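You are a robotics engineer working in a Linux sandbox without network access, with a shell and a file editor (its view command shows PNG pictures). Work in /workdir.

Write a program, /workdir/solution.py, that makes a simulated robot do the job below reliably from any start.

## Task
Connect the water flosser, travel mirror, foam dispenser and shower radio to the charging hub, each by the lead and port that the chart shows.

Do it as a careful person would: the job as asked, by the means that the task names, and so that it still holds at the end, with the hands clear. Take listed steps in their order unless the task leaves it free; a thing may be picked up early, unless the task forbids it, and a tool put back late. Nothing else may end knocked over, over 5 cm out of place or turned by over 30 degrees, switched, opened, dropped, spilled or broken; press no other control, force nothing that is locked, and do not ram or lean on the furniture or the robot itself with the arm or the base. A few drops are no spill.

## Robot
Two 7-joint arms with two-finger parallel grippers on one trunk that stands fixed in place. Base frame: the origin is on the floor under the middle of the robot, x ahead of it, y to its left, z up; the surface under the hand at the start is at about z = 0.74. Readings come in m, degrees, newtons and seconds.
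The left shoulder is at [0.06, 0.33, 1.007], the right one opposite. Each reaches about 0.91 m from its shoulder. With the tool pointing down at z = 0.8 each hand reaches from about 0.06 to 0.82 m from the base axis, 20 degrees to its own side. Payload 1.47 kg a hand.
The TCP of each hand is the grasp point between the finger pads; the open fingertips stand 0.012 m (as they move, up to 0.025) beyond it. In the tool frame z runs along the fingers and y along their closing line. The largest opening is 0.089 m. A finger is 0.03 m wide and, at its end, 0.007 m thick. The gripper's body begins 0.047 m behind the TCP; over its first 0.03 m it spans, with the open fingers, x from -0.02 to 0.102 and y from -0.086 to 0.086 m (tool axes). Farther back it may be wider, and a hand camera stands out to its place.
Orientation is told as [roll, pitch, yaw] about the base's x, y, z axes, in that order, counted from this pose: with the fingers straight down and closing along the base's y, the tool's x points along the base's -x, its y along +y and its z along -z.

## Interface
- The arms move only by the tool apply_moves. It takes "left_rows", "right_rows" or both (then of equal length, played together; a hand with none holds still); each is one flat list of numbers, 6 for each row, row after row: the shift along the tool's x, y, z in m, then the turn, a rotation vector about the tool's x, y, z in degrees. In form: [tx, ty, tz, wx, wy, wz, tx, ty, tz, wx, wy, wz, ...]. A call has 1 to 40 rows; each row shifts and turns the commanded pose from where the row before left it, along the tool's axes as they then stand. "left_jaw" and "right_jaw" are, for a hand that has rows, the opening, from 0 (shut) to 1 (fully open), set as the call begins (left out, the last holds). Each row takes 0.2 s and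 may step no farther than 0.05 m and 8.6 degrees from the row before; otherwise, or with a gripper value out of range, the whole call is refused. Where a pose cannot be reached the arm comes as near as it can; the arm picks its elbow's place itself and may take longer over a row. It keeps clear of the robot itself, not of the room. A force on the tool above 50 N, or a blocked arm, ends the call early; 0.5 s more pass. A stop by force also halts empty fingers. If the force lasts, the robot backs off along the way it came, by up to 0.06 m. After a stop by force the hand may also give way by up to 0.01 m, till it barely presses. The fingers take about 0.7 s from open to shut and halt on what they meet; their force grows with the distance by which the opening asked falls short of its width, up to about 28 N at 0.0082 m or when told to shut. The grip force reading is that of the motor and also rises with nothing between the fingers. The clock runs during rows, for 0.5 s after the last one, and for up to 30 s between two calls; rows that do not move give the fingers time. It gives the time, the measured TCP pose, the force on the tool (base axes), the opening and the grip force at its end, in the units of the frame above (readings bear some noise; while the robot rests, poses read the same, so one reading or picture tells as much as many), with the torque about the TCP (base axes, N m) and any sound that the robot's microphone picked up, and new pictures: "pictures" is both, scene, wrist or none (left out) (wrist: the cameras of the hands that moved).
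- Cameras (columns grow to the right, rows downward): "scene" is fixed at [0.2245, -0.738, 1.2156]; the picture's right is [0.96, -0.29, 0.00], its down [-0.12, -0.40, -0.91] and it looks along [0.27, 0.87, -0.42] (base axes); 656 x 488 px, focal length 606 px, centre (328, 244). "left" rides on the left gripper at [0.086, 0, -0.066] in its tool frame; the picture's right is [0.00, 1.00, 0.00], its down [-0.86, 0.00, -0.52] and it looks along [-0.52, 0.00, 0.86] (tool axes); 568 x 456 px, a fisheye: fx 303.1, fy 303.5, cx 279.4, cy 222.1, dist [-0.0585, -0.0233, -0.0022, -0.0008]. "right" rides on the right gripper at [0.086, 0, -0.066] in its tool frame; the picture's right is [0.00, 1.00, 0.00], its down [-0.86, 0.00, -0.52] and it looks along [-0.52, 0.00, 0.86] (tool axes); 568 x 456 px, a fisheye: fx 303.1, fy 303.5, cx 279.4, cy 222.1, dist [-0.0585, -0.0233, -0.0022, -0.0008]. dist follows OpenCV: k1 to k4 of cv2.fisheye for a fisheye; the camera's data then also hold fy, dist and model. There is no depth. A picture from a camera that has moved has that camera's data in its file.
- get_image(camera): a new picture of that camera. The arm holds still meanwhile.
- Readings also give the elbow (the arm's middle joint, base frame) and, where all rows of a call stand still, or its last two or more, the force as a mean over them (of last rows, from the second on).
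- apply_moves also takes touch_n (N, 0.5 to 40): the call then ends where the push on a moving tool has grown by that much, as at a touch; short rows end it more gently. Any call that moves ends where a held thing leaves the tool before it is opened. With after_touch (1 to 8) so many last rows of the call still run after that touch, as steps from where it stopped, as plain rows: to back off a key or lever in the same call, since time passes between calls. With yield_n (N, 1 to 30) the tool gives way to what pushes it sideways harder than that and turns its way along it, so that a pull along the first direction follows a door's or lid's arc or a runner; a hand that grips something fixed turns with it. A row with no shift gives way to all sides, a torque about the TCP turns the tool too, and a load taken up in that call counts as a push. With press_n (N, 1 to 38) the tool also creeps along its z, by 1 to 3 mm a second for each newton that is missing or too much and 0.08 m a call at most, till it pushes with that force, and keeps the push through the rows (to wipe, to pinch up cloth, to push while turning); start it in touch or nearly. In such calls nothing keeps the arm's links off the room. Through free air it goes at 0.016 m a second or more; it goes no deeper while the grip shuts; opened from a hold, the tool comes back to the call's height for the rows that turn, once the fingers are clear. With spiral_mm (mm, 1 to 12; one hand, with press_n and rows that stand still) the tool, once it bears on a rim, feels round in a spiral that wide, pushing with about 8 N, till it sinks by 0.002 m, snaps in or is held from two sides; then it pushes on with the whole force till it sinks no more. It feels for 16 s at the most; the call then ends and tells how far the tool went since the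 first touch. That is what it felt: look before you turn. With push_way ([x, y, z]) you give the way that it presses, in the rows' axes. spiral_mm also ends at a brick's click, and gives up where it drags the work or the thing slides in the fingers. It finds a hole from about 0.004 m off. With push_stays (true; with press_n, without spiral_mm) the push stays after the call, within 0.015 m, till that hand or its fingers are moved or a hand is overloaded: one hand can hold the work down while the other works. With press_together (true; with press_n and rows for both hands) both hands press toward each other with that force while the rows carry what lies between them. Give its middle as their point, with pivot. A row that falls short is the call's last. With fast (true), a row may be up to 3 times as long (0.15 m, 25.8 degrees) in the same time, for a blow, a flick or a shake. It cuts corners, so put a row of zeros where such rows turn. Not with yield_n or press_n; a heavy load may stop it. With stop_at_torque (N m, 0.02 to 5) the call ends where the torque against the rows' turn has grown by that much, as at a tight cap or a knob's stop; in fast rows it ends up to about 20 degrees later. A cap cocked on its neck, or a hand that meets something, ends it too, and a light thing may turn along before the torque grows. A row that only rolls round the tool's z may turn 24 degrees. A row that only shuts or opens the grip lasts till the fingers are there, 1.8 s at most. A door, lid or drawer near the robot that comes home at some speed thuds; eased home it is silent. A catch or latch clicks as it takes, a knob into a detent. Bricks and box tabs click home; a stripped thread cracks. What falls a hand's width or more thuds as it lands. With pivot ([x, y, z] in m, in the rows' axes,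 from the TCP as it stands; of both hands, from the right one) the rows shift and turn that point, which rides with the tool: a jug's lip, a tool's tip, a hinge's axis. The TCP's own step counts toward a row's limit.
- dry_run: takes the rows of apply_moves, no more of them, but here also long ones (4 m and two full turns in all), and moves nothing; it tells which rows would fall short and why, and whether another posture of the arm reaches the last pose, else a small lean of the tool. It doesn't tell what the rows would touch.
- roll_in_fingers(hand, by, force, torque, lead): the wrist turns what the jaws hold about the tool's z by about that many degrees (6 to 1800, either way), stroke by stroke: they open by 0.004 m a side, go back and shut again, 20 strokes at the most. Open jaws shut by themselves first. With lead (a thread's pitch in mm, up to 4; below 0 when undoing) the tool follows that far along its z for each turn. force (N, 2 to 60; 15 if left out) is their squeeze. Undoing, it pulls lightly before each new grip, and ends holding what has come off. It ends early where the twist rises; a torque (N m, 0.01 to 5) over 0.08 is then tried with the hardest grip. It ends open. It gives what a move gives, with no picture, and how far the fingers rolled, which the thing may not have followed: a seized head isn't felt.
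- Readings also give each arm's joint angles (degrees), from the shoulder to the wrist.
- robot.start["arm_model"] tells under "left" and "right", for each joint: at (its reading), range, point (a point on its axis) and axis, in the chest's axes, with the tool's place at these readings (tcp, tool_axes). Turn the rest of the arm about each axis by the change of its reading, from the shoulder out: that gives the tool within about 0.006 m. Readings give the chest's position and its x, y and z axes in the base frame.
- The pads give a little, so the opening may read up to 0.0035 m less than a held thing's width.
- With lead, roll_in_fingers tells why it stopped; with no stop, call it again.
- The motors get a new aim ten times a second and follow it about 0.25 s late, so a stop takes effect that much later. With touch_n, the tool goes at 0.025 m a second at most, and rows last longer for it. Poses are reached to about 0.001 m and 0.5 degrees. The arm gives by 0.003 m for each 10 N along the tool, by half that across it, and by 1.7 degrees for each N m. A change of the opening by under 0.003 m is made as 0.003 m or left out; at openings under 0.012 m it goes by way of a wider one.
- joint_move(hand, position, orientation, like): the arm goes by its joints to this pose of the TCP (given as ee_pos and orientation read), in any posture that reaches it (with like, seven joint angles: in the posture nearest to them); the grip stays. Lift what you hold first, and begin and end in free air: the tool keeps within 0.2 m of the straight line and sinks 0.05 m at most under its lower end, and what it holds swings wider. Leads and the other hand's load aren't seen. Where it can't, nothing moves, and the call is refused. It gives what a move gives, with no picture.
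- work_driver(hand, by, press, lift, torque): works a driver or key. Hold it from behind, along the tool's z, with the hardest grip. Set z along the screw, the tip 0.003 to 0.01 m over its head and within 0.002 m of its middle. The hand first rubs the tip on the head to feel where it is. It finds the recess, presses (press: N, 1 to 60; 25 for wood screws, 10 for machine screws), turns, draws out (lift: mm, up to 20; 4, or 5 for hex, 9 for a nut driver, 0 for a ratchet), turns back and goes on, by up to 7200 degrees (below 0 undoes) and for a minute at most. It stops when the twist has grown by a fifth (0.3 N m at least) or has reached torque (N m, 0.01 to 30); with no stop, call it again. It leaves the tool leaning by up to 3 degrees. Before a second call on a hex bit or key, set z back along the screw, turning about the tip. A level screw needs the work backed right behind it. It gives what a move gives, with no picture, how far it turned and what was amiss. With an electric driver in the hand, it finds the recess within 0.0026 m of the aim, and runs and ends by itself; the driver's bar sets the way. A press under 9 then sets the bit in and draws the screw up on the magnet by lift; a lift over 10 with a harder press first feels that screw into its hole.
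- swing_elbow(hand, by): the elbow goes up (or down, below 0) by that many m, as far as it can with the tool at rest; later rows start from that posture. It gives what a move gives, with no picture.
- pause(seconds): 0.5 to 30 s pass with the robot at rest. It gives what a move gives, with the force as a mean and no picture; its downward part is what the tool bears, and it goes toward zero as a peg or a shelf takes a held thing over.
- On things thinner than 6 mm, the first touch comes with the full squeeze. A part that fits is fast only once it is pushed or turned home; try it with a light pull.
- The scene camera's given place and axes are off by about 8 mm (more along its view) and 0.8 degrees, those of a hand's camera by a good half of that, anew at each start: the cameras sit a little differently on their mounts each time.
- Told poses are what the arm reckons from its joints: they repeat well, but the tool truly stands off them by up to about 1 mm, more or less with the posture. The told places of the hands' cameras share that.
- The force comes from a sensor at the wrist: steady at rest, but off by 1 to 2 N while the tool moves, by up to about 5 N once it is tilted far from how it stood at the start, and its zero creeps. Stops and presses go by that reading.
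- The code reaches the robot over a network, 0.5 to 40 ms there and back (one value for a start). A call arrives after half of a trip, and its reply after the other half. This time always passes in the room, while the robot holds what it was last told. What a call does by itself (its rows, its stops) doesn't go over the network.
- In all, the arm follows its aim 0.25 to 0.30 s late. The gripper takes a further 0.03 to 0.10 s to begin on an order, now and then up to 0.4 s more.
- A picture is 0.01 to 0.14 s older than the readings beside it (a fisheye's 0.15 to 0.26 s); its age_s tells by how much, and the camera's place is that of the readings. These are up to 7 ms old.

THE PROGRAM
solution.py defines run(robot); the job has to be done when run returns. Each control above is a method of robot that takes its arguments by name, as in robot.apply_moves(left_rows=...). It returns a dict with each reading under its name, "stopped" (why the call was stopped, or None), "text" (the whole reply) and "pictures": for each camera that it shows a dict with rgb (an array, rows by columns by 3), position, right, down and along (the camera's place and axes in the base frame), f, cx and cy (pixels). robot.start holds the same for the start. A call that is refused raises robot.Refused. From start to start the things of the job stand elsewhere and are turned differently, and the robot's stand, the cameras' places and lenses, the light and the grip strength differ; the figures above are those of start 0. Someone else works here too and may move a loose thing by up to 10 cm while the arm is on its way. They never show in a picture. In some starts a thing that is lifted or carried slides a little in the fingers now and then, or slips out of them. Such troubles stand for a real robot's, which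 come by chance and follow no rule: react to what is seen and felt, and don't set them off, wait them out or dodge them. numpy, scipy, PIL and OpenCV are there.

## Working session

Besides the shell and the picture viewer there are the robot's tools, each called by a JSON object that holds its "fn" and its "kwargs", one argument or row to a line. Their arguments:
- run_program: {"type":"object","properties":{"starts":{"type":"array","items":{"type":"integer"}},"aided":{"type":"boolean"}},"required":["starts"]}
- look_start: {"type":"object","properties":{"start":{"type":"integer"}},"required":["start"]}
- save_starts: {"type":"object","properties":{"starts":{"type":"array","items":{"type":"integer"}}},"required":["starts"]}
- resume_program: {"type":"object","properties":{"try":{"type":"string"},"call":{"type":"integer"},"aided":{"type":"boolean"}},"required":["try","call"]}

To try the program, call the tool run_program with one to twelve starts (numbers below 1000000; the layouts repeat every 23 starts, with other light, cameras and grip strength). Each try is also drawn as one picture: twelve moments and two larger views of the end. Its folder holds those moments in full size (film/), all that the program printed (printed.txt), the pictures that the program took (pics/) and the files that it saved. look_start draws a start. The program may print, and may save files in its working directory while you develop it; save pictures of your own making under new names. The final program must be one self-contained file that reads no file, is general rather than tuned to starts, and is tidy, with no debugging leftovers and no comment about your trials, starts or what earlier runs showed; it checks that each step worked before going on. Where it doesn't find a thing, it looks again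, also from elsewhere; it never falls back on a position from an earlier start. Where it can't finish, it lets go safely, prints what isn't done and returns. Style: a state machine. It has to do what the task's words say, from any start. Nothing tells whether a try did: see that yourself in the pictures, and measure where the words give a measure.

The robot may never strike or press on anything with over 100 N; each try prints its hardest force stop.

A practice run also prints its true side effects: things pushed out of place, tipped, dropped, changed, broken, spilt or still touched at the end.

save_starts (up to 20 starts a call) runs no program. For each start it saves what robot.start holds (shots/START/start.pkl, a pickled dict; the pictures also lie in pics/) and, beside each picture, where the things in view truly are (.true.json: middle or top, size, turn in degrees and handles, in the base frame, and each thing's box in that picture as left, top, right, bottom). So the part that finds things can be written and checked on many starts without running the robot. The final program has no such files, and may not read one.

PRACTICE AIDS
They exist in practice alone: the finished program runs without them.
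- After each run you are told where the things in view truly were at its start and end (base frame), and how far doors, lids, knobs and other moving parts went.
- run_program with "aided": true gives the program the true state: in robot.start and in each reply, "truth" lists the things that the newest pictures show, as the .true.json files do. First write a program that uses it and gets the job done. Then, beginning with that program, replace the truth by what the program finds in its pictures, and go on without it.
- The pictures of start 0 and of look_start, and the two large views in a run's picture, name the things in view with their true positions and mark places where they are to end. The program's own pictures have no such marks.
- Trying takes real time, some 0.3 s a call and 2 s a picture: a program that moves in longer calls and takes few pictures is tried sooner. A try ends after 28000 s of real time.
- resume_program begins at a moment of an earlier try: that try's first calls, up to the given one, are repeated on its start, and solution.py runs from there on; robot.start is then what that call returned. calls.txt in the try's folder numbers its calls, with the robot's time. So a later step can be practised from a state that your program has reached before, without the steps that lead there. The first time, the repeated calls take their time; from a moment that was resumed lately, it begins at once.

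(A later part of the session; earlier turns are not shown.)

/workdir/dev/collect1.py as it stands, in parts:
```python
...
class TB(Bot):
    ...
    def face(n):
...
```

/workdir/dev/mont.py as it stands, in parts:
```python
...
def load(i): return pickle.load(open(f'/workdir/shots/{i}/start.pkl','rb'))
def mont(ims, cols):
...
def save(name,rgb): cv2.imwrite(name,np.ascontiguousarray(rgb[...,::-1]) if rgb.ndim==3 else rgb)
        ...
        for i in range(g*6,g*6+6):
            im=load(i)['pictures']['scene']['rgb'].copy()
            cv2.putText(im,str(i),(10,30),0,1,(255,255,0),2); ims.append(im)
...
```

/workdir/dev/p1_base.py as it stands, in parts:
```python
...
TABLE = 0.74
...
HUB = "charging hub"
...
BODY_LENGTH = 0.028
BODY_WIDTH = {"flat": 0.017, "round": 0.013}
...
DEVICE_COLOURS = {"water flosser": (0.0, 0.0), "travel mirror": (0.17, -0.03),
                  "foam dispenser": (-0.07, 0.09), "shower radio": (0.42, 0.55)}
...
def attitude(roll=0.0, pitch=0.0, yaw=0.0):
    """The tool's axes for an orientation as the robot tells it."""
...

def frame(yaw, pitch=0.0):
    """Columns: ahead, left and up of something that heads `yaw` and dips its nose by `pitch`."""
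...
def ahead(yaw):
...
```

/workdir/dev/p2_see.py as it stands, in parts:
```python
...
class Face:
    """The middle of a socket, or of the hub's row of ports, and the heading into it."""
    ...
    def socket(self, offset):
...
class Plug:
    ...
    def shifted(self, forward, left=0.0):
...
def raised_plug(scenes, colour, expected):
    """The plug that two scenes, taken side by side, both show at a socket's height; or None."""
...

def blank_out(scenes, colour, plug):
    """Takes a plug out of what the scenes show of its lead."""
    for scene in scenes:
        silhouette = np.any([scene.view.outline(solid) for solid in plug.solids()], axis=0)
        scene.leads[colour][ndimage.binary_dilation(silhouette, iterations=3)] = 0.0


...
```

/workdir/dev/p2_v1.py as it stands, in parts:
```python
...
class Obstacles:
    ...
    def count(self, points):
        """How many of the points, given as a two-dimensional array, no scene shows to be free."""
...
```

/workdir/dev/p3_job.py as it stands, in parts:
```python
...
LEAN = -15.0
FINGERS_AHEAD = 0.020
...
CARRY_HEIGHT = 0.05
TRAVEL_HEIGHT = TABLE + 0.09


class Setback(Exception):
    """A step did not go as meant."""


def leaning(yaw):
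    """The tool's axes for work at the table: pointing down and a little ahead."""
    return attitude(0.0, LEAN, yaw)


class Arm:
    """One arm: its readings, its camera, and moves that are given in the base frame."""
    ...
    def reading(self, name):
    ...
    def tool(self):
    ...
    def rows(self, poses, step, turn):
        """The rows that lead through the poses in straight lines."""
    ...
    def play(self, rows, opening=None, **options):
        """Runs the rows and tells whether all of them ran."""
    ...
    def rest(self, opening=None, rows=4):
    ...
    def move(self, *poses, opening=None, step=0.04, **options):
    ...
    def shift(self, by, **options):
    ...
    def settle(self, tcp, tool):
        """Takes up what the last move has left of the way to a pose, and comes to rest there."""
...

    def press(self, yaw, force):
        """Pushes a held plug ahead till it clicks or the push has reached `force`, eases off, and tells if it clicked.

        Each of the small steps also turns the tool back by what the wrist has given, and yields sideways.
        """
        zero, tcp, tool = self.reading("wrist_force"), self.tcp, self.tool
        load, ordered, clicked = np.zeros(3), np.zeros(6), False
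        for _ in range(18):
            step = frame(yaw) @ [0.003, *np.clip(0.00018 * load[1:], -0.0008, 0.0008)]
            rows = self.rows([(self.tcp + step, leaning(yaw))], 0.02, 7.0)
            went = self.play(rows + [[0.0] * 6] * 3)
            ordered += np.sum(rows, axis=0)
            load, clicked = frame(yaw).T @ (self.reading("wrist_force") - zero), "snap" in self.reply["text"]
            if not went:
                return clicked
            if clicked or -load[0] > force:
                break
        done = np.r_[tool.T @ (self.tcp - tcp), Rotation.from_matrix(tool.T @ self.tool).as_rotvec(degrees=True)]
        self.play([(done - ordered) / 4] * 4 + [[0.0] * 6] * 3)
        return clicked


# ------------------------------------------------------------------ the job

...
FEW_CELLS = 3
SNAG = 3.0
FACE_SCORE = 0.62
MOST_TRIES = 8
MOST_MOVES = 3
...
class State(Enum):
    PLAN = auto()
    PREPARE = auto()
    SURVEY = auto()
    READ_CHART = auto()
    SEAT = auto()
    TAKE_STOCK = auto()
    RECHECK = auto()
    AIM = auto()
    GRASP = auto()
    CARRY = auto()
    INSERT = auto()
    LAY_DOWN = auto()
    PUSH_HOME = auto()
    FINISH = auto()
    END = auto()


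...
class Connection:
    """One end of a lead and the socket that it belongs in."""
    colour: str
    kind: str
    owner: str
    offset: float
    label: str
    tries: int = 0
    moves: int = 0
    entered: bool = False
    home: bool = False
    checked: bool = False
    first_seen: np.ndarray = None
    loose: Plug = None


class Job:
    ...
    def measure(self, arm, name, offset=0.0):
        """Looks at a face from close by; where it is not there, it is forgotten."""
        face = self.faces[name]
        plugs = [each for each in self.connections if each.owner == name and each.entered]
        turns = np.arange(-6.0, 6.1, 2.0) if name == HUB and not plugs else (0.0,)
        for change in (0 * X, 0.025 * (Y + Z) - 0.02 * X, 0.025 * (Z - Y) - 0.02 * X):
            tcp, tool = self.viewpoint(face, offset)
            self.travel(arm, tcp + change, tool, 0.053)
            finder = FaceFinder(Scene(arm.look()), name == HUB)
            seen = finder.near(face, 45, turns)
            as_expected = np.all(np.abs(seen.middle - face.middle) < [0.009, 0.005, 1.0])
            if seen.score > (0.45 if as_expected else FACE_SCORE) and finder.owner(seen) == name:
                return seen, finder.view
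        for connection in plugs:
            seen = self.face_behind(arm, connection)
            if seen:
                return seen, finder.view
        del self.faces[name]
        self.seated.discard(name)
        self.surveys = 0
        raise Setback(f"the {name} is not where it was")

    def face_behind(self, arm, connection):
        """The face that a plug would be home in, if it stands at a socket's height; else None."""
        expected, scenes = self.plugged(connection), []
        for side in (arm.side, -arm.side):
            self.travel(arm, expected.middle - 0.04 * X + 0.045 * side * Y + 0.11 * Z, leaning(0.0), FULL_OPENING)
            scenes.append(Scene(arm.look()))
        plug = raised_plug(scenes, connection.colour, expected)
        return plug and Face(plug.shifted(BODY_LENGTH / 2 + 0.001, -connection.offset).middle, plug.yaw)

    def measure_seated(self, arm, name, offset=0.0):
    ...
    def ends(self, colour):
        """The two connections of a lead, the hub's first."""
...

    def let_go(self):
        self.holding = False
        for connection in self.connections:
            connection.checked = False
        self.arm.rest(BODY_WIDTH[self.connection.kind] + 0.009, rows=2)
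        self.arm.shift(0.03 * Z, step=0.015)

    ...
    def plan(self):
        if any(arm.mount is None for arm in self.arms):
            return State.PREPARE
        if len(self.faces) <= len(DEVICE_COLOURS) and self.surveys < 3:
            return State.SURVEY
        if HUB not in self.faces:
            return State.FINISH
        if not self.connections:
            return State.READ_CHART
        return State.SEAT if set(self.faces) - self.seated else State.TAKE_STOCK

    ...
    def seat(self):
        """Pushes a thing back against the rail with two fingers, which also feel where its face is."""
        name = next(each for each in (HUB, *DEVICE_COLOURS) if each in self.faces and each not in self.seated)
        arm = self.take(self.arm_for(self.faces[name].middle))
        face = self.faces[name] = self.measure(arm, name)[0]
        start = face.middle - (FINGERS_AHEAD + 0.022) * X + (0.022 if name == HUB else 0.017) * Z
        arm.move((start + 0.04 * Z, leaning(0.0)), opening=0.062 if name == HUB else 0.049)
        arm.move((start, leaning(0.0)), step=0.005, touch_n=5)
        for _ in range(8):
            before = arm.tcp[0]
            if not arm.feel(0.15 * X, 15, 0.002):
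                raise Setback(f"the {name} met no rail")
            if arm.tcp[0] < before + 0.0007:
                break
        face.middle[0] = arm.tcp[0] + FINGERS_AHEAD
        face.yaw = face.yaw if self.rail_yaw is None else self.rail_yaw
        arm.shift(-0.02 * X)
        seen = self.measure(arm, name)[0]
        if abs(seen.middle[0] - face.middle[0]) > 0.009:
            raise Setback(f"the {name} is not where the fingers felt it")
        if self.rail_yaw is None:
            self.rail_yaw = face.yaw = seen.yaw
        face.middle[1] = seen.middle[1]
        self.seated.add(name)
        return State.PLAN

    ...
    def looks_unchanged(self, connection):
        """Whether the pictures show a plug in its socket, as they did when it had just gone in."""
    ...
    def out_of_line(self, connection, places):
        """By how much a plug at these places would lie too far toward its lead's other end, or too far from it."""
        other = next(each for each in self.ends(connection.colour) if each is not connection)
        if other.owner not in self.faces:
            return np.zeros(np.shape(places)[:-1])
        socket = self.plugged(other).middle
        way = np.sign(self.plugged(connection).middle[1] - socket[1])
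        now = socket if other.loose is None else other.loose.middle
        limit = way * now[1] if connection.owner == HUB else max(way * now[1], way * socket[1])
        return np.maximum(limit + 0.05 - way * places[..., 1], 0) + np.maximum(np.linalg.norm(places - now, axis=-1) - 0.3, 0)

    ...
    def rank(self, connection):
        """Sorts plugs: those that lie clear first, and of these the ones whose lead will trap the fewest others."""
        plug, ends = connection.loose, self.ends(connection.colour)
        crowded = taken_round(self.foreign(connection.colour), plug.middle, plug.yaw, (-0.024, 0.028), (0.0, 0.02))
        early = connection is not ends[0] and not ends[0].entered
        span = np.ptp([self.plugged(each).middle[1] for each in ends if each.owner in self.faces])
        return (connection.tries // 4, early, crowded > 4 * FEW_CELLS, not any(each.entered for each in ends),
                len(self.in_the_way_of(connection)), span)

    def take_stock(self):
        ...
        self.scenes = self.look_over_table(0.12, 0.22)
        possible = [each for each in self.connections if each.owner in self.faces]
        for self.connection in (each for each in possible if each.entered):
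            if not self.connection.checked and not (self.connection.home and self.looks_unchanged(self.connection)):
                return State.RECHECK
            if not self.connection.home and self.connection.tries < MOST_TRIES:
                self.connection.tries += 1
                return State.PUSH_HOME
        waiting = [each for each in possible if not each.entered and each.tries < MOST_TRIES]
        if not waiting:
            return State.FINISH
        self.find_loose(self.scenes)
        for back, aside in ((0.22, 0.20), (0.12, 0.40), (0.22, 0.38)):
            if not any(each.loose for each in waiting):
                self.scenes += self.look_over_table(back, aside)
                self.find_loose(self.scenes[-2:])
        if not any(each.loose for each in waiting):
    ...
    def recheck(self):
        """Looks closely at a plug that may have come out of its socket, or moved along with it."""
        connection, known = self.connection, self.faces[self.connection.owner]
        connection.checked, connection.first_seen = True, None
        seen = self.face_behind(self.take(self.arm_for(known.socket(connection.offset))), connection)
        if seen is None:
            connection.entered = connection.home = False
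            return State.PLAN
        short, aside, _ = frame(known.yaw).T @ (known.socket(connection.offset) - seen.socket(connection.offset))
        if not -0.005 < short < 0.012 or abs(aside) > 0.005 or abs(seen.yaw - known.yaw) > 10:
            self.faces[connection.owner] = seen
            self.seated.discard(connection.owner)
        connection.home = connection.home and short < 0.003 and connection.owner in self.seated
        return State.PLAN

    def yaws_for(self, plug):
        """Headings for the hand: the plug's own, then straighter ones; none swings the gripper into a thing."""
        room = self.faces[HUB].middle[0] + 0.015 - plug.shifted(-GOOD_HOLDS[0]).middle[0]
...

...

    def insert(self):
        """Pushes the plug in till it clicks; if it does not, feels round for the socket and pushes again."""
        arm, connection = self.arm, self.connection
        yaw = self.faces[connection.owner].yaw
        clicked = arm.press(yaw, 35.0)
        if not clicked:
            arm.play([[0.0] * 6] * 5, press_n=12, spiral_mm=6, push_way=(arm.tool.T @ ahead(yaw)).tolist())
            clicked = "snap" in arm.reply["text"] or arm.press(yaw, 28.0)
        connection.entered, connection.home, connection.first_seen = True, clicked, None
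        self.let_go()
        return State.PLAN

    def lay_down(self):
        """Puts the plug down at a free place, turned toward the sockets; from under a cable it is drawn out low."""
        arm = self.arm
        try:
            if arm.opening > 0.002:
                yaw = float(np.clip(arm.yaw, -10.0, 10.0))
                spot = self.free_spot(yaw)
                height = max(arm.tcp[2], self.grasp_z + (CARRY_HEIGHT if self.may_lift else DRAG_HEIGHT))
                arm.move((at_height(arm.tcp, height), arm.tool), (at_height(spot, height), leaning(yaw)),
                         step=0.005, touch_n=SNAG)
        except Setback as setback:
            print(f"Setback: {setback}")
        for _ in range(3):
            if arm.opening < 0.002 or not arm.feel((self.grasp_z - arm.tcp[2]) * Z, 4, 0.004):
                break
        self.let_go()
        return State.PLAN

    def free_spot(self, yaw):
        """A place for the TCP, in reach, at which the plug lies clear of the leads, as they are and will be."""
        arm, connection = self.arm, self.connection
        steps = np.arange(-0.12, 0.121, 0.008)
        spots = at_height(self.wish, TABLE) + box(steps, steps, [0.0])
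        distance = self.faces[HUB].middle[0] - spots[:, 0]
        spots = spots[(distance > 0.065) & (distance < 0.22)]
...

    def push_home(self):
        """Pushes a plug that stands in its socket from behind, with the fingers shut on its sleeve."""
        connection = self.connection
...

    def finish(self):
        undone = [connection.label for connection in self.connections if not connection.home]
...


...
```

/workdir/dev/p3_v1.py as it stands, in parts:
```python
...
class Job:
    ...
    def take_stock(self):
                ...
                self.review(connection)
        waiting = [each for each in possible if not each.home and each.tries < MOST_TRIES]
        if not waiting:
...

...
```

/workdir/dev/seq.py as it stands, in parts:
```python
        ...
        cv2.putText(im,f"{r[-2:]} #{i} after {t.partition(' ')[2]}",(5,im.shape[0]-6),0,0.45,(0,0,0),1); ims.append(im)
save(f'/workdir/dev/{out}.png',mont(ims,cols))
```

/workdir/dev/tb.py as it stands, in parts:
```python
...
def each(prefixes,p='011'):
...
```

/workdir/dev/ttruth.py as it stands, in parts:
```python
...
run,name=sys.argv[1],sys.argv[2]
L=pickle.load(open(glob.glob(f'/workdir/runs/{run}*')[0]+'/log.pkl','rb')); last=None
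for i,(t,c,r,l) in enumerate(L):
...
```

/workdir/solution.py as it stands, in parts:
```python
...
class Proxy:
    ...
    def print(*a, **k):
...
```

```bash
cd /workdir; head -5 runs/015_start70/calls.txt; grep -n "== insert" -B3 runs/015_start70/out.txt | cut -c1-170 | head -30; grep -nE " (19[0-9]|20[0-9])\.[0-9]" runs/015_start70/calls.txt | cut -c1-120 | head -30; tail -1 runs/015_start70/out.txt
```

```text
1 3.7 s joint_move
2 5.8 s joint_move
3 9.1 s joint_move
4 11.2 s joint_move
5 12.9 s apply_moves
148-216.1 carry.settle red flat l [0.6783, 0.1068, 0.7921] [0.0, -15.4, -0.3] F [0.0, -0.1, 0.2] w 0.0171  
149-217.5 carry.holds_well.rest red flat l [0.6784, 0.1068, 0.7921] [0.0, -15.4, -0.2] F [-0.1, -0.1, 0.2] w 0.0168  
150-   PIC 24 carry.holds_well red flat left None
151:== insert ('red lead to port 1', 1, 0)
--
200-276.1 carry.settle red round l [0.6767, 0.2122, 0.7915] [-0.4, -14.9, -0.1] F [-0.1, -0.6, 0.4] w 0.0133  
201-277.5 carry.holds_well.rest red round l [0.6767, 0.2122, 0.7914] [-0.4, -14.9, -0.1] F [-0.1, -0.5, 0.4] w 0.0133  
202-   PIC 30 carry.holds_well red round left None
203:== insert ('red lead to the travel mirror', 1, 0)
--
243-335.9 carry.settle green flat r [0.6784, -0.0007, 0.7918] [0.1, -15.0, 0.2] F [0.1, 0.0, -0.3] w 0.0171  
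244-337.3 carry.holds_well.rest green flat r [0.6784, -0.0007, 0.7918] [0.1, -15.0, 0.2] F [0.1, 0.0, -0.4] w 0.0171  
245-   PIC 36 carry.holds_well green flat right None
246:== insert ('green lead to port 4', 1, 0)
--
288-391.4 carry.settle green round r [0.6761, -0.1265, 0.7904] [0.2, -14.8, -0.1] F [0.0, 0.0, -0.1] w 0.0128  
289-392.7 carry.holds_well.rest green round r [0.6761, -0.1265, 0.7904] [0.2, -14.8, -0.1] F [0.0, 0.0, -0.2] w 0.0128  
290-   PIC 42 carry.holds_well green round right None
291:== insert ('green lead to the foam dispenser', 1, 0)
--
332-448.7 carry.settle blue flat l [0.6781, 0.0711, 0.7915] [0.2, -14.9, -0.2] F [0.4, -0.9, 0.5] w 0.0168  
333-450.1 carry.holds_well.rest blue flat l [0.678, 0.0711, 0.7914] [0.2, -14.9, -0.2] F [0.5, -0.8, 0.5] w 0.0168  
334-   PIC 48 carry.holds_well blue flat left None
335:== insert ('blue lead to port 2', 1, 0)
--
379-509.4 carry.settle blue round l [0.6772, 0.3462, 0.7916] [-0.1, -15.0, 0.0] F [0.0, -1.0, 0.5] w 0.0128  
380-510.8 carry.holds_well.rest blue round l [0.6772, 0.3462, 0.7916] [-0.1, -15.0, 0.0] F [0.1, -1.0, 0.5] w 0.0128  
381-   PIC 54 carry.holds_well blue round left None
382:== insert ('blue lead to the water flosser', 1, 0)
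--
124:124 190.9 s apply_moves
125:125 192.3 s apply_moves
126:126 192.3 s get_image
127:127 193.5 s apply_moves
128:128 194.8 s apply_moves
129:129 197.0 s apply_moves
130:130 199.6 s apply_moves
131:131 200.3 s apply_moves
132:132 201.7 s apply_moves
133:133 203.0 s apply_moves
134:134 203.0 s get_image
faces {'charging hub': ([0.7199, 0.0529, 0.768], 0.0), 'water flosser': ([0.7197, 0.3458, 0.768], 0.0), 'travel mirror': ([0.7198, 0.2114, 0.768], 0.0), 'foam dispenser': ([0.7191, -0.1263, 0.768], 0.0), 'shower radio': ([0.719, -0.2646, 0.768], 0.0)} real 747.1814589500427
```

```bash
cd /workdir; grep -E " (217\.5|277\.5|337\.3) s" runs/015_start70/calls.txt
cat > dev/exp1.py <<'EOF'


# ---- experiment
def run(robot):
    arm = Arm(robot, 'left'); home, tool0 = arm.tcp, leaning(0.0); zero = arm.reading('wrist_force')
    def show(tag):
        t = [x for x in arm.reply.get('truth', [])]
        extra = [x[:90] for x in arm.reply['text'].split('\n') if x.startswith(('heard', 'the '))]
        print(tag, ((arm.tcp - home) * 1000).round(1), (arm.reading('wrist_force') - zero).round(0), round(arm.opening * 1000, 1), (arm.reply['stopped'] or '')[:40], extra or '')
    def truth():
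        r = robot.get_image(camera='left')
        print('   T', [(x['name'][:9], x['centre'], x['yaw'], x['tilt']) for x in r['truth'] if x['name'] in ('red flat plug', 'charging hub')])
    def step(d, tool=tool0):
        arm.play(arm.rows([(arm.tcp + np.array(d) * 0.001, tool)], 0.02, 7.0) + [[0.0] * 6] * 3)
    def back(n=5):
        for _ in range(n): step([-3, 0, 0]); show(' back')
    def reset():
        arm.move((home - 0.004 * X, tool0), step=0.005); arm.settle(home, tool0)
    # 1: part way in, then out
    for _ in range(5): step([2.6, 0, 0]); show('in')
    back(4); truth(); reset()
    # 2: on the rim, then the spiral
    for off in ([0, 3.5, 0], [0, 0, -5.5], [0, -5, 4]):
        arm.settle(home + 0.001 * np.array(off), tool0)
        for _ in range(6):
            step([2.6, 0, 0])
            if -(arm.reading('wrist_force') - zero)[0] > 5: break
        show(f'rim {off}'); t = arm.reply['time']
        arm.play([[0.0] * 6] * 5, press_n=6, spiral_mm=7, push_way=(arm.tool.T @ X).tolist()); show(f'spiral {arm.reply["time"] - t:.1f}s'); truth()
        if 'snap' in arm.reply['text']: break
        back(4); reset()
EOF
cat dev/p1_base.py dev/p2_see.py dev/p3_job.py dev/exp1.py > solution.py
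```

```text
138 217.5 s apply_moves
139 217.5 s get_image
186 277.5 s apply_moves
187 277.5 s get_image
226 337.3 s apply_moves
227 337.3 s get_image
```

{"fn": "resume_program", "kwargs": {
  "try": "015_start70",
  "call": 138,
  "aided": true
}}

```text
start 70: the program ran to its end; ended at 269 s after 29 calls; force stops 0; side effects: chg red lead a is still touched; picture: runs/017_start70/film.png
truly, at the start (base frame, m): blue lead middle [0.537, 0.079, 0.743]; blue flat plug middle [0.661, 0.066, 0.745], turned -71.0 degrees; blue round plug middle [0.627, 0.165, 0.746], turned -71.0 degrees; red lead middle [0.523, 0.258, 0.743]; red flat plug middle [0.646, 0.282, 0.745], turned -54.0 degrees; red round plug middle [0.585, 0.367, 0.746], turned -54.0 degrees; green lead middle [0.517, -0.08, 0.743]; green flat plug middle [0.614, -0.003, 0.745], turned -80.0 degrees; green round plug middle [0.64, -0.104, 0.746], turned -76.0 degrees; orange lead middle [0.446, -0.087, 0.742]; orange flat plug middle [0.565, -0.051, 0.745], turned -99.0 degrees; orange round plug middle [0.551, -0.154, 0.746], turned -98.0 degrees; water flosser middle [0.745, 0.347, 0.835], turned -83.0 degrees; travel mirror middle [0.763, 0.212, 0.835], turned -92.0 degrees; foam dispenser middle [0.765, -0.127, 0.815], turned -94.0 degrees; shower radio middle [0.749, -0.265, 0.798], turned -96.0 degrees
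truly, at the end (base frame, m): blue lead middle [0.537, 0.079, 0.743]; blue flat plug middle [0.661, 0.066, 0.745], turned -71.0 degrees; blue round plug middle [0.627, 0.165, 0.746], turned -71.0 degrees; red lead middle [0.556, 0.193, 0.748]; red flat plug middle [0.692, 0.105, 0.768], turned -90.0 degrees; red round plug middle [0.588, 0.363, 0.746], turned -29.0 degrees; green lead middle [0.517, -0.08, 0.743]; green flat plug middle [0.614, -0.003, 0.745], turned -80.0 degrees; green round plug middle [0.64, -0.104, 0.746], turned -76.0 degrees; orange lead middle [0.446, -0.087, 0.742]; orange flat plug middle [0.565, -0.051, 0.745], turned -99.0 degrees; orange round plug middle [0.551, -0.154, 0.746], turned -98.0 degrees; charging hub middle [0.762, 0.055, 0.763], turned -86.0 degrees; travel mirror middle [0.77, 0.212, 0.835], turned -90.0 degrees; foam dispenser middle [0.77, -0.126, 0.815], turned -90.0 degrees; water flosser middle [0.77, 0.346, 0.835], turned -90.0 degrees
in [ 2.4 -0.6  0.4] [0. 0. 0.] 16.8  
in [4.7 0.  0.4] [0. 0. 0.] 16.8  
in [7.5 0.3 0.3] [0. 0. 0.] 16.8  
in [10.2  0.2  0.7] [-0.  0.  0.] 16.8  
in [11.3 -0.1  0.5] [-6.  2.  2.] 16.8  
 back [10.5  0.1  0.2] [ 2.  1. -1.] 16.8  
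 back [ 6.8 -0.7  0.5] [-0.  0.  1.] 16.8  
 back [3.9 0.2 0. ] [ 0. -0.  0.] 16.8  
 back [ 1.1 -0.5  0.1] [0. 0. 0.] 16.8  
   T [('red flat ', [0.689, 0.107, 0.768], -90.0, 90), ('charging ', [0.769, 0.054, 0.763], -89.0, 0)]
rim [0, 3.5, 0] [ 8.5  3.6 -0.4] [-6.  0.  1.] 16.8  
spiral 16.8s [15.  -1.2  1.3] [-4. -3. -0.] 16.8  ['the left tool went since the first touch: [0.0064, -0.0046, 0.0018]']
   T [('red flat ', [0.703, 0.106, 0.769], -91.0, 88), ('charging ', [0.77, 0.051, 0.763], -90.0, 0)]
 back [14.3  2.4  1. ] [-0. -3. -1.] 16.8  
 back [12.8  3.8  0.8] [ 2. -2. -1.] 16.8  
 back [10.  4.  1.] [ 2. -2. -1.] 16.8  
 back [6.  3.8 1.1] [ 2. -0. -0.] 16.8  
rim [0, 0, -5.5] [ 2.6 -1.9 -1.2] [-7.  4. 10.] 17.1  
spiral 2.1s [ 4.2 -1.1 -0.6] [ 0. -0.  1.] 17.1 stopped in row 5 (left hand): it sank an ['the left tool went since the first touch: [0.0017, 0.0006, 0.0005]', 'heard: snap']
   T [('red flat ', [0.692, 0.105, 0.768], -90.0, 91), ('charging ', [0.762, 0.055, 0.763], -86.0, 0)]
```

```bash
cd /workdir/dev; cat > vp.py <<'EOF'
import sys, pickle, glob, cv2, numpy as np
from mont import *
# vp.py out cols scale [crop=..] run:i,j ...
out,cols,sc=sys.argv[1],int(sys.argv[2]),float(sys.argv[3]); ims=[]; crop=None
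for n in sys.argv[4:]:
    if n.startswith('crop='): crop=[int(x) for x in n[5:].split(',')]; continue
    run,_,k=n.partition(':'); L=pickle.load(open(glob.glob(f'/workdir/runs/{run}*')[0]+'/log.pkl','rb'))
    for i in k.split(','):
        t,c,r,l=L[int(i)]; im=r['pictures'][c]['rgb']
        if crop: im=im[crop[1]:crop[3],crop[0]:crop[2]]
        im=cv2.resize(np.ascontiguousarray(im),None,fx=sc,fy=sc,interpolation=cv2.INTER_CUBIC)
        cv2.putText(im,f'{i} {t[:38]}',(5,14),0,0.45,(255,255,0),1); ims.append(im)
save(f'/workdir/dev/{out}.png',mont(ims,cols))
EOF
python vp.py a 3 1.6 crop=150,100,410,330 016_start84:116,117,118,121,122,123
```

```text
(no output)
```

View /workdir/dev/a.png

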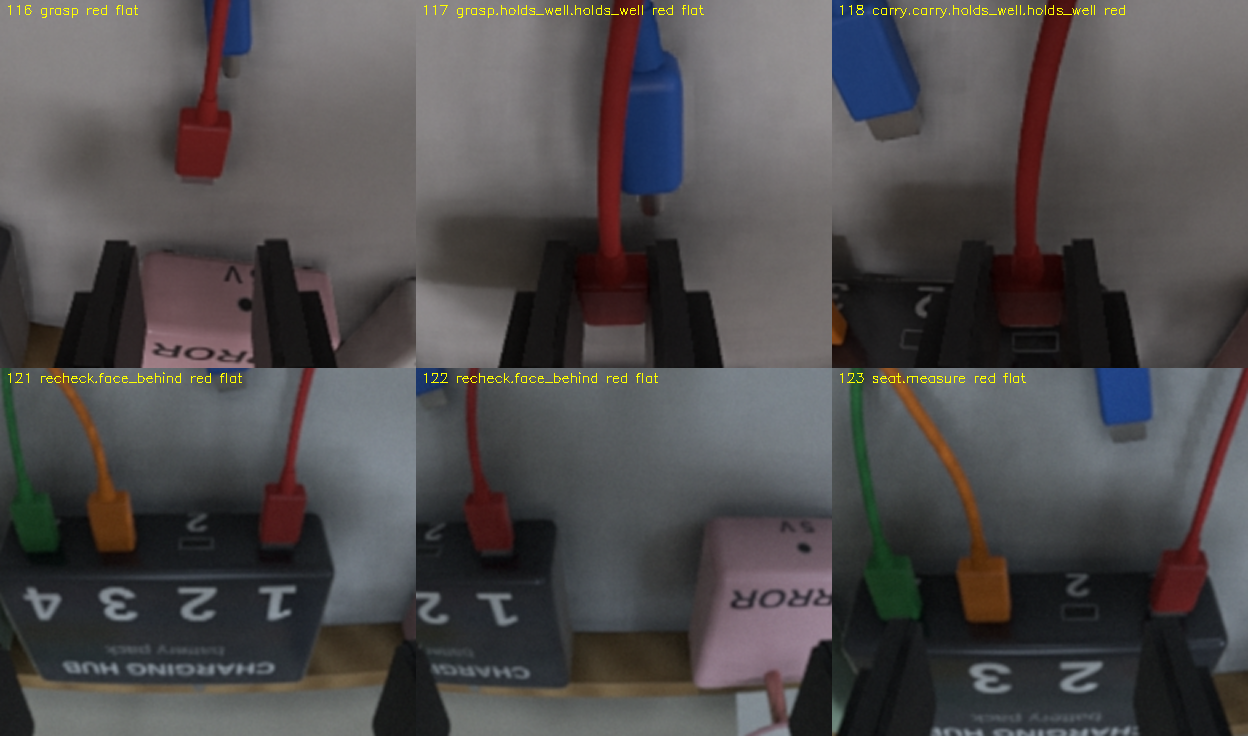

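```bash
cd /workdir; cat > dev/exp1.py <<'EOF'


# ---- experiment
def run(robot):
    arm = Arm(robot, 'left'); home = arm.tcp; zero = arm.reading('wrist_force'); m0 = arm.reading('moment')
    PITCH = 10.0
    lever = np.array([0.034, 0, -0.024]); tip = home + lever
    tool = leaning(0.0); R = frame(0.0, PITCH); tool = R @ tool; lever = R @ lever
    arm.move((tip - lever, tool)); arm.settle(tip - lever, tool); home = arm.tcp; zero = arm.reading('wrist_force'); m0 = arm.reading('moment')
    def load(): return arm.reading('wrist_force') - zero
    def show(tag):
        extra = [x[:90] for x in arm.reply['text'].split('\n') if x.startswith(('heard', 'the '))]
        m = arm.reading('moment') - m0
        print(tag, ((arm.tcp - home) * 1000).round(1), load().round(0), 'Mtip', (m - np.cross(lever, load())).round(2), (arm.reply['stopped'] or '')[:40], extra or '')
        return 'snap' in arm.reply['text']
    def truth():
        r = robot.get_image(camera='left')
        print('   T', [(x['name'][:9], x['centre'], x['yaw'], x['tilt']) for x in r['truth'] if x['name'] in ('red flat plug', 'charging hub')])
    def step(d):
        arm.play(arm.rows([(arm.tcp + np.array(d) * 0.001, tool)], 0.02, 7.0) + [[0.0] * 6] * 3)
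    truth()
    for _ in range(14):
        step([3, *np.clip(0.18 * load()[1:], -0.8, 0.8)])
        if show('in'): truth(); return
        if -load()[0] > 22: break
    truth()
    for d in ([0,0,2],[0,0,2],[0,0,-2],[0,0,-2],[0,0,-2],[0,0,-2],[0,0,-2],[0,0,2],[0,0,2],[0,0,2]):
        step([2.0 * (-load()[0] < 22), d[1], d[2]])
        if show(f'w{d[2]}'): break
    truth()
EOF
cat dev/p1_base.py dev/p2_see.py dev/p3_job.py dev/exp1.py > solution.py
```

```text
(no output)
```

{"fn": "resume_program", "kwargs": {
  "try": "015_start70",
  "call": 138,
  "aided": true
}}

```text
start 70: the program ran to its end; ended at 244 s after 23 calls; force stops 0; side effects: chg red lead a is still touched; picture: runs/018_start70/film.png
truly, at the start (base frame, m): blue lead middle [0.537, 0.079, 0.743]; blue flat plug middle [0.661, 0.066, 0.745], turned -71.0 degrees; blue round plug middle [0.627, 0.165, 0.746], turned -71.0 degrees; red lead middle [0.523, 0.258, 0.743]; red flat plug middle [0.646, 0.282, 0.745], turned -54.0 degrees; red round plug middle [0.585, 0.367, 0.746], turned -54.0 degrees; green lead middle [0.517, -0.08, 0.743]; green flat plug middle [0.614, -0.003, 0.745], turned -80.0 degrees; green round plug middle [0.64, -0.104, 0.746], turned -76.0 degrees; orange lead middle [0.446, -0.087, 0.742]; orange flat plug middle [0.565, -0.051, 0.745], turned -99.0 degrees; orange round plug middle [0.551, -0.154, 0.746], turned -98.0 degrees; water flosser middle [0.745, 0.347, 0.835], turned -83.0 degrees; travel mirror middle [0.763, 0.212, 0.835], turned -92.0 degrees; foam dispenser middle [0.765, -0.127, 0.815], turned -94.0 degrees; shower radio middle [0.749, -0.265, 0.798], turned -96.0 degrees
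truly, at the end (base frame, m): blue lead middle [0.537, 0.079, 0.743]; blue flat plug middle [0.661, 0.066, 0.745], turned -71.0 degrees; blue round plug middle [0.627, 0.165, 0.746], turned -71.0 degrees; red lead middle [0.563, 0.193, 0.751]; red flat plug middle [0.703, 0.106, 0.77], turned -90.0 degrees; red round plug middle [0.588, 0.364, 0.746], turned -31.0 degrees; green lead middle [0.517, -0.08, 0.743]; green flat plug middle [0.614, -0.003, 0.745], turned -80.0 degrees; green round plug middle [0.64, -0.104, 0.746], turned -76.0 degrees; orange lead middle [0.446, -0.087, 0.742]; orange flat plug middle [0.565, -0.051, 0.745], turned -99.0 degrees; orange round plug middle [0.551, -0.154, 0.746], turned -98.0 degrees; charging hub middle [0.77, 0.052, 0.763], turned -90.0 degrees; travel mirror middle [0.77, 0.212, 0.835], turned -90.0 degrees; foam dispenser middle [0.77, -0.126, 0.815], turned -90.0 degrees; water flosser middle [0.77, 0.346, 0.835], turned -90.0 degrees
   T [('red flat ', [0.689, 0.108, 0.772], -90.0, 80), ('charging ', [0.77, 0.054, 0.763], -90.0, 0)]
in [ 2.7  0.2 -0.4] [-0. -0.  0.] Mtip [ 0.01 -0.02 -0.01]  
in [ 5.1  0.1 -0.8] [-0.  0.  0.] Mtip [-0.02 -0.02 -0.01]  
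in [ 8.5  0.3 -0.4] [0. 0. 1.] Mtip [ 0.   -0.   -0.01]  
in [10.3  0.3  0.1] [-4.  1.  2.] Mtip [-0.02 -0.02 -0.02]  
in [10.5  0.1  0. ] [-10.   3.   4.] Mtip [-0.06 -0.04 -0.  ]  
in [10.5  0.2  0.1] [-15.   3.   4.] Mtip [-0.05 -0.06  0.02]  
in [11.8 -0.3 -0.9] [-18.   3.   2.] Mtip [-0.16 -0.12  0.03]  
in [12.  -0.3 -0.8] [-24.   4.   4.] Mtip [-0.13 -0.13  0.06]  
   T [('red flat ', [0.701, 0.107, 0.771], -90.0, 81), ('charging ', [0.77, 0.053, 0.763], -90.0, 0)]
w2 [12.  -0.4 -0.9] [-22.   2.   1.] Mtip [-0.18 -0.12  0.05]  
w2 [12.1 -0.4 -0.9] [-26.   3.   0.] Mtip [-0.15 -0.16  0.09]  
w-2 [12.2 -0.5 -1.1] [-27.   5.   3.] Mtip [-0.17 -0.16  0.03]  
w-2 [14.6 -1.  -2.5] [-22.   3.   2.] Mtip [-0.2  -0.22  0.01]  
w-2 [14.8 -1.  -2.5] [-23.   3.   4.] Mtip [ 0.11 -0.34 -0.04]  
w-2 [15.  -1.2 -2.5] [-24.   4.   7.] Mtip [-0.18 -0.29 -0.08]  
w-2 [15.  -1.2 -2.5] [-26.   4.  10.] Mtip [-0.11 -0.22 -0.09]  
w2 [15.1 -1.3 -2.6] [-24.   3.   6.] Mtip [-0.   -0.29 -0.04]  
w2 [15.2 -1.1 -2.4] [-23.   3.   4.] Mtip [-0.11 -0.41 -0.08]  
w2 [15.3 -1.1 -2.4] [-21.   2.   1.] Mtip [-0.11 -0.49 -0.06]  
   T [('red flat ', [0.703, 0.106, 0.77], -90.0, 84), ('charging ', [0.77, 0.052, 0.763], -90.0, 0)]
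```

```bash
cd /workdir/dev; cp p3_job.py p3_016.py; python - <<'EOF'
s=open('p3_job.py').read()
a=s.index('    def press(self, yaw, force):'); b=s.index('# ------------------------------------------------------------------ the job')
new='''    def press(self, yaw):
        """Pushes a held plug ahead in small steps, eases off, and tells how the push ended.

        Each step gives way to the socket's sideways push and to its twist about the plug's tip.
        """
        free_force, free_moment = self.reading("wrist_force"), self.reading("moment")
        tcp, tool = self.tcp, self.tool
        aim, load, twist, ordered = tool, np.zeros(3), np.zeros(3), np.zeros(6)
        outcome, first_touch = Push.STUCK, 0.0
        for limit in PUSH_LIMITS:
            tip, touching = aim @ TIP_IN_HAND, -load[0] > 2.5
            turn = np.clip(12 * (twist - np.clip(twist, -0.05, 0.05)), -3, 3) * [0, 1, 1]
            aim = Rotation.from_rotvec(turn, degrees=True).as_matrix() @ aim
            step = frame(yaw) @ [0.003 * (-load[0] < limit), *np.clip(0.00018 * load[1:], -0.0008, 0.0008)]
            rows = self.rows([(self.tcp + step + tip - aim @ TIP_IN_HAND, aim)], 0.02, 7.0)
            went = self.play(rows + [[0.0] * 6] * 3)
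            ordered += np.sum(rows, axis=0)
            force, depth = self.reading("wrist_force") - free_force, (self.tcp - tcp) @ ahead(yaw)
            load = frame(yaw).T @ force
            twist = self.reading("moment") - free_moment - np.cross(self.tool @ TIP_IN_HAND, force)
            if not touching or -load[0] < 7:
                first_touch = depth
            if "snap" in self.reply["text"]:
                outcome = Push.CLICKED
            elif -load[0] > 13 and depth < first_touch + 0.0008:
                outcome = Push.ON_RIM
            elif -load[0] < 2.5 and depth > 0.028:
                outcome = Push.MET_NOTHING
            if not went:
                return outcome
            if outcome is not Push.STUCK:
                break
        done = np.r_[tool.T @ (self.tcp - tcp), Rotation.from_matrix(tool.T @ self.tool).as_rotvec(degrees=True)]
        self.play([(done - ordered) / 4] * 4 + [[0.0] * 6] * 3)
        return outcome


'''
s=s[:a]+new+s[b:]
s=s.replace('''TRAVEL_HEIGHT = TABLE + 0.09

''','''TRAVEL_HEIGHT = TABLE + 0.09
TIP_IN_HAND = attitude(pitch=LEAN).T @ [0.034, 0.0, -0.024]
PUSH_LIMITS = [20.0] * 18 + [24.0] * 3 + [28.0, 32.0, 32.0]

''',1)
s=s.replace('''def leaning(yaw):''','''class Push(Enum):
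    CLICKED = auto()
    ON_RIM = auto()
    STUCK = auto()
    MET_NOTHING = auto()


def leaning(yaw):''',1)
open('p3_job.py','w').write(s)
EOF
cat > exp1.py <<'EOF'


# ---- experiment
class Spy:
    def __init__(s, r): s._r = r; s.start = r.start; s.cb = None
    def __getattr__(s, n):
        f = getattr(s._r, n)
        def g(**kw):
            r = f(**kw)
            if s.cb and n == 'apply_moves': s.cb(r)
            return r
        return g
def run(robot):
    robot = Spy(robot)
    arm = Arm(robot, HAND); home = arm.tcp
    lever = np.array([0.034, 0, -0.024]); tip = home + lever
    R = frame(YAW, PITCH); tool = R @ leaning(0.0); lever = R @ lever
    arm.move((tip - lever, tool)); arm.settle(tip - lever, tool); home = arm.tcp; zero = arm.reading('wrist_force'); m0 = arm.reading('moment')
    def cb(r):
        p, o, f, m = (np.array(r[f'{HAND}_{k}']) for k in ('ee_pos', 'orientation', 'wrist_force', 'moment'))
        print(((p - home) * 1000).round(1), o, (f - zero).round(0), (m - m0 - np.cross(attitude(*o) @ TIP_IN_HAND, f - zero)).round(2), 'SNAP' * ('snap' in r['text']), (r['stopped'] or '')[:40])
    def truth():
        r = robot.get_image(camera=HAND)
        print('   T', [(x['name'][:9], x['centre'], x['yaw'], x['tilt']) for x in r['truth'] if x['name'] in NAMES])
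    truth(); robot.cb = cb
    print(arm.press(0.0)); truth()
HAND, PITCH, YAW, NAMES = 'left', 10.0, 0.0, ('red flat plug', 'charging hub')
EOF
cat p1_base.py p2_see.py p3_job.py exp1.py > ../solution.py
```

```text
(no output)
```

{"fn": "resume_program", "kwargs": {
  "try": "015_start70",
  "call": 138,
  "aided": true
}}

```text
start 70: the program ran to its end; ended at 234 s after 14 calls; force stops 0; side effects: chg red lead a is still touched; picture: runs/019_start70/film.png
truly, at the start (base frame, m): blue lead middle [0.537, 0.079, 0.743]; blue flat plug middle [0.661, 0.066, 0.745], turned -71.0 degrees; blue round plug middle [0.627, 0.165, 0.746], turned -71.0 degrees; red lead middle [0.523, 0.258, 0.743]; red flat plug middle [0.646, 0.282, 0.745], turned -54.0 degrees; red round plug middle [0.585, 0.367, 0.746], turned -54.0 degrees; green lead middle [0.517, -0.08, 0.743]; green flat plug middle [0.614, -0.003, 0.745], turned -80.0 degrees; green round plug middle [0.64, -0.104, 0.746], turned -76.0 degrees; orange lead middle [0.446, -0.087, 0.742]; orange flat plug middle [0.565, -0.051, 0.745], turned -99.0 degrees; orange round plug middle [0.551, -0.154, 0.746], turned -98.0 degrees; water flosser middle [0.745, 0.347, 0.835], turned -83.0 degrees; travel mirror middle [0.763, 0.212, 0.835], turned -92.0 degrees; foam dispenser middle [0.765, -0.127, 0.815], turned -94.0 degrees; shower radio middle [0.749, -0.265, 0.798], turned -96.0 degrees
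truly, at the end (base frame, m): blue lead middle [0.537, 0.079, 0.743]; blue flat plug middle [0.661, 0.066, 0.745], turned -71.0 degrees; blue round plug middle [0.627, 0.165, 0.746], turned -71.0 degrees; red lead middle [0.564, 0.193, 0.75]; red flat plug middle [0.705, 0.106, 0.769], turned -90.0 degrees; red round plug middle [0.588, 0.364, 0.746], turned -30.0 degrees; green lead middle [0.517, -0.08, 0.743]; green flat plug middle [0.614, -0.003, 0.745], turned -80.0 degrees; green round plug middle [0.64, -0.104, 0.746], turned -76.0 degrees; orange lead middle [0.446, -0.087, 0.742]; orange flat plug middle [0.565, -0.051, 0.745], turned -99.0 degrees; orange round plug middle [0.551, -0.154, 0.746], turned -98.0 degrees; charging hub middle [0.77, 0.052, 0.763], turned -90.0 degrees; travel mirror middle [0.77, 0.212, 0.835], turned -90.0 degrees; foam dispenser middle [0.77, -0.126, 0.815], turned -90.0 degrees; water flosser middle [0.77, 0.346, 0.835], turned -90.0 degrees
   T [('red flat ', [0.689, 0.108, 0.772], -90.0, 80), ('charging ', [0.77, 0.054, 0.763], -90.0, 0)]
[ 2.2  0.5 -1.2] [ 0.2 -4.9 -0.1] [-0. -0.  0.] [ 0.02 -0.02 -0.  ]  
[ 5.2  0.4 -0.9] [ 0.2 -4.9 -0.1] [-0.  0.  0.] [-0.02 -0.03 -0.01]  
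[ 8.3 -0.1 -0.3] [ 0.2 -4.9 -0.1] [ 0. -0.  1.] [-0.01  0.02 -0.01]  
[10.   0.2 -0.3] [ 0.2 -4.7 -0.1] [-3.  0.  1.] [-0.01 -0.01 -0.01]  
[10.6  0.1  0. ] [ 0.3 -4.3  0. ] [-10.   3.   4.] [-0.07 -0.03 -0.01]  
[11.4 -0.1 -1.3] [-0.1 -5.  -0.1] [-12.   2.   2.] [-0.1  -0.08  0.03]  
[11.7 -0.2 -1.1] [ 0.  -4.5 -0.1] [-19.   4.   4.] [-0.15 -0.1   0.02]  
[14.1 -1.1 -2.6] [ 0.3 -6.1 -0.5] [-18.   1.   0.] [-0.18 -0.38  0.  ]  
[15.2 -1.6 -3.8] [ 0.4 -8.4 -0.1] [-17.   1.   1.] [-0.03 -0.11 -0.1 ] SNAP 
[15.1 -1.6 -3.9] [ 0.2 -8.7  0. ] [-1. -0.  2.] [-0.01 -0.03 -0.01]  
Push.CLICKED
   T [('red flat ', [0.705, 0.106, 0.769], -90.0, 87), ('charging ', [0.77, 0.052, 0.763], -90.0, 0)]
```

```bash
cd /workdir/dev; python - <<'EOF'
s=open('p3_job.py').read()
def rep(a,b,n=1):
    global s
    assert s.count(a)>=1,a
    s=s.replace(a,b) if n==0 else s.replace(a,b,n)
def between(a,b,new):
    global s
    i=s.index(a); j=s.index(b,i); s=s[:i]+new+s[j:]
between('    def press(self, yaw):','# ------------------------------------------------------------------ the job','''    def press(self, yaw, inside=False):
        """Pushes a held plug ahead in small steps, eases off, and tells how the push ended.

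        Each step gives way to the socket's sideways push and to its twist about the plug's tip.
        Unless the plug is `inside` already, a tip that stalls where it first touched is on the rim.
        """
        free_force, free_moment = self.reading("wrist_force"), self.reading("moment")
        tcp, tool, aim = self.tcp, self.tool, self.tool
        load, twist, turn, ordered = np.zeros(3), np.zeros(3), np.zeros(3), np.zeros(6)
        outcome, first_touch = Push.STUCK, 0.0
        for limit in PUSH_LIMITS:
            tip, touching = self.tcp + aim @ TIP_IN_HAND, -load[0] > 2.5
            turn += np.clip(12 * (twist - np.clip(twist, -0.05, 0.05)), -3, 3) * [0, 1, 1]
            aim = Rotation.from_rotvec(np.clip(turn, -12, 12), degrees=True).as_matrix() @ tool
            step = frame(yaw) @ [0.003 * (-load[0] < limit), *np.clip(0.00018 * load[1:], -0.0008, 0.0008)]
            rows = self.rows([(tip + step - aim @ TIP_IN_HAND, aim)], 0.02, 7.0)
            went = self.play(rows + [[0.0] * 6] * 3)
            ordered += np.sum(rows, axis=0)
            force, depth = self.reading("wrist_force") - free_force, (self.tcp - tcp) @ ahead(yaw)
            load = frame(yaw).T @ force
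            twist = self.reading("moment") - free_moment - np.cross(self.tool @ TIP_IN_HAND, force)
            if not touching or -load[0] < 7:
                first_touch = depth
            if "snap" in self.reply["text"]:
                outcome = Push.CLICKED
            elif -load[0] > 13 and depth < first_touch + 0.0008 and not inside:
                outcome = Push.ON_RIM
            elif -load[0] < 2.5 and depth > 0.028:
                outcome = Push.MET_NOTHING
            if not went:
                return outcome
            if outcome is not Push.STUCK:
                break
        done = np.r_[tool.T @ (self.tcp - tcp), Rotation.from_matrix(tool.T @ self.tool).as_rotvec(degrees=True)]
        self.play([(done - ordered) / 4] * 4 + [[0.0] * 6] * 3)
        return Push.CLICKED if "snap" in self.reply["text"] else outcome


''')
rep('''SNAG = 3.0
''','''SNAG = 3.0
PROBES = 0.0035 * np.array([(0, 0), (0, 1), (0, -1), (1, 0), (-1, 0), (1, 1), (-1, -1), (-1, 1), (1, -1)])
''')
rep('''    INSERT = auto()
    LAY_DOWN = auto()
    PUSH_HOME = auto()
''','''    INSERT = auto()
    REGRIP = auto()
    LAY_DOWN = auto()
''')
rep('''    entered: bool = False
''','')
rep('each.entered','each.home',0)
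rep('ends[0].entered','ends[0].home')
rep('''        plug = raised_plug(scenes, connection.colour, expected)
        return plug and Face(plug.shifted(BODY_LENGTH / 2 + 0.001, -connection.offset).middle, plug.yaw)
''','''        other = self.other_end(connection)
        if other.home and other.owner in self.faces:
            blank_out(scenes, other.colour, self.plugged(other), margin=25)
        plug = raised_plug(scenes, connection.colour, expected)
        return plug and Face(plug.shifted(BODY_LENGTH / 2 + 0.001, -connection.offset).middle, plug.yaw)
''')
rep('''    def let_go(self):''','''    def other_end(self, connection):
        return next(each for each in self.ends(connection.colour) if each is not connection)

    def unseated(self):
        """The things that still have to take a plug, and are not known to stand against the rail."""
        return [each.owner for each in self.connections
                if not each.home and each.owner in self.faces and each.owner not in self.seated]

    def let_go(self):''')
rep('''        other = next(each for each in self.ends(connection.colour) if each is not connection)
        if other.owner not''','''        other = self.other_end(connection)
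        if other.owner not''')
rep('State.SEAT if set(self.faces) - self.seated else','State.SEAT if self.unseated() else')
rep('''        name = next(each for each in (HUB, *DEVICE_COLOURS) if each in self.faces and each not in self.seated)
''','''        name = min(self.unseated(), key=[HUB, *DEVICE_COLOURS].index)
''')
rep('''        start = face.middle - (FINGERS_AHEAD + 0.022) * X +''','''        gap = (0.022, 0.012, 0.040)[self.setbacks % 3]
        start = face.middle - (FINGERS_AHEAD + gap) * X +''')
between('        for self.connection in (each for each in possible if each.home):','        waiting = [each for each in possible','''        for self.connection in possible:
            if self.connection.home and not self.connection.checked and not self.looks_unchanged(self.connection):
                return State.RECHECK
''')
between('        if seen is None:\n            connection.entered','    def yaws_for','''        if seen is None:
            connection.home = False
        elif np.linalg.norm(seen.socket(connection.offset) - known.socket(connection.offset)) > 0.008:
            self.faces[connection.owner] = seen
            self.seated.discard(connection.owner)
        return State.PLAN

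''')
between('    def insert(self):','    def lay_down(self):','''    def insert(self):
        """Pushes the plug in till it clicks; where its tip meets the rim, the places round that are tried."""
        arm, yaw = self.arm, self.faces[self.connection.owner].yaw
        outcome, front = Push.ON_RIM, arm.tcp
        for probe in PROBES:
            if probe.any():
                arm.shift(-0.006 * ahead(yaw), step=0.003)
                arm.settle(front + frame(yaw) @ [0.0, *probe], leaning(yaw))
            outcome = arm.press(yaw)
            if outcome is not Push.ON_RIM:
                break
        return State.REGRIP if outcome is Push.STUCK else self.after_push(outcome)

    def regrip(self):
        """Takes a new hold, farther back, of a plug that has stuck part way in, and pushes on."""
        arm, width, plugged = self.arm, BODY_WIDTH[self.connection.kind], self.plugged(self.connection)
        for _ in range(3):
            arm.rest(width + 0.009, rows=2)
            arm.settle(plugged.shifted(-0.018).middle + 0.0225 * Z, leaning(plugged.yaw))
            arm.rest(0.0, rows=3)
            outcome = arm.press(plugged.yaw, inside=True) if arm.opening > width - 0.003 else Push.MET_NOTHING
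            if outcome is not Push.STUCK:
                break
        return self.after_push(outcome)

    def after_push(self, outcome):
        """Lets go of a plug that has clicked home; any other is drawn back, to be laid down and taken anew."""
        connection = self.connection
        if outcome is not Push.CLICKED:
            self.arm.shift(-0.025 * ahead(self.faces[connection.owner].yaw), step=0.003)
            raise Setback(f"the plug of the {connection.label} did not go home")
        connection.home, connection.first_seen = True, None
        self.let_go()
        return State.PLAN

''')
between('    def push_home(self):','    def finish(self):','')
open('p3_job.py','w').write(s)
s=open('p2_see.py').read()
rep('''def blank_out(scenes, colour, plug):
    """Takes a plug out of what the scenes show of its lead."""''','''def blank_out(scenes, colour, plug, margin=3):
    """Takes a plug, and so many pixels round it, out of what the scenes show of its lead."""''')
rep('binary_dilation(silhouette, iterations=3)','binary_dilation(silhouette, iterations=margin)')
open('p2_see.py','w').write(s)
EOF
grep -n "entered" p3_job.py; python - <<'EOF'
import re,numpy as np
m=[]
for l in open('/tmp/ins.txt'):
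    S=[(float(a),float(b),c) for a,b,c in re.findall(r'([-\d.]+):([-\d]+)(\*?S?)',l)]
    prev=0;ft=0
    for d,f,c in S:
        if prev<=2.5 or f<7: ft=d
        if '*' in c: break
        if f>13: m.append((round(d-ft,1),l[:9])); break
        prev=f
print(sorted(m)[:8],len(m))
EOF
```

```text
[(0.4, '27 gre r '), (1.0, '27 gre f '), (1.7, '74 red r '), (1.7, '75 red f '), (1.9, '42 gre f '), (1.9, '42 gre r '), (1.9, '42 red r '), (1.9, '77 gre r ')] 80
```

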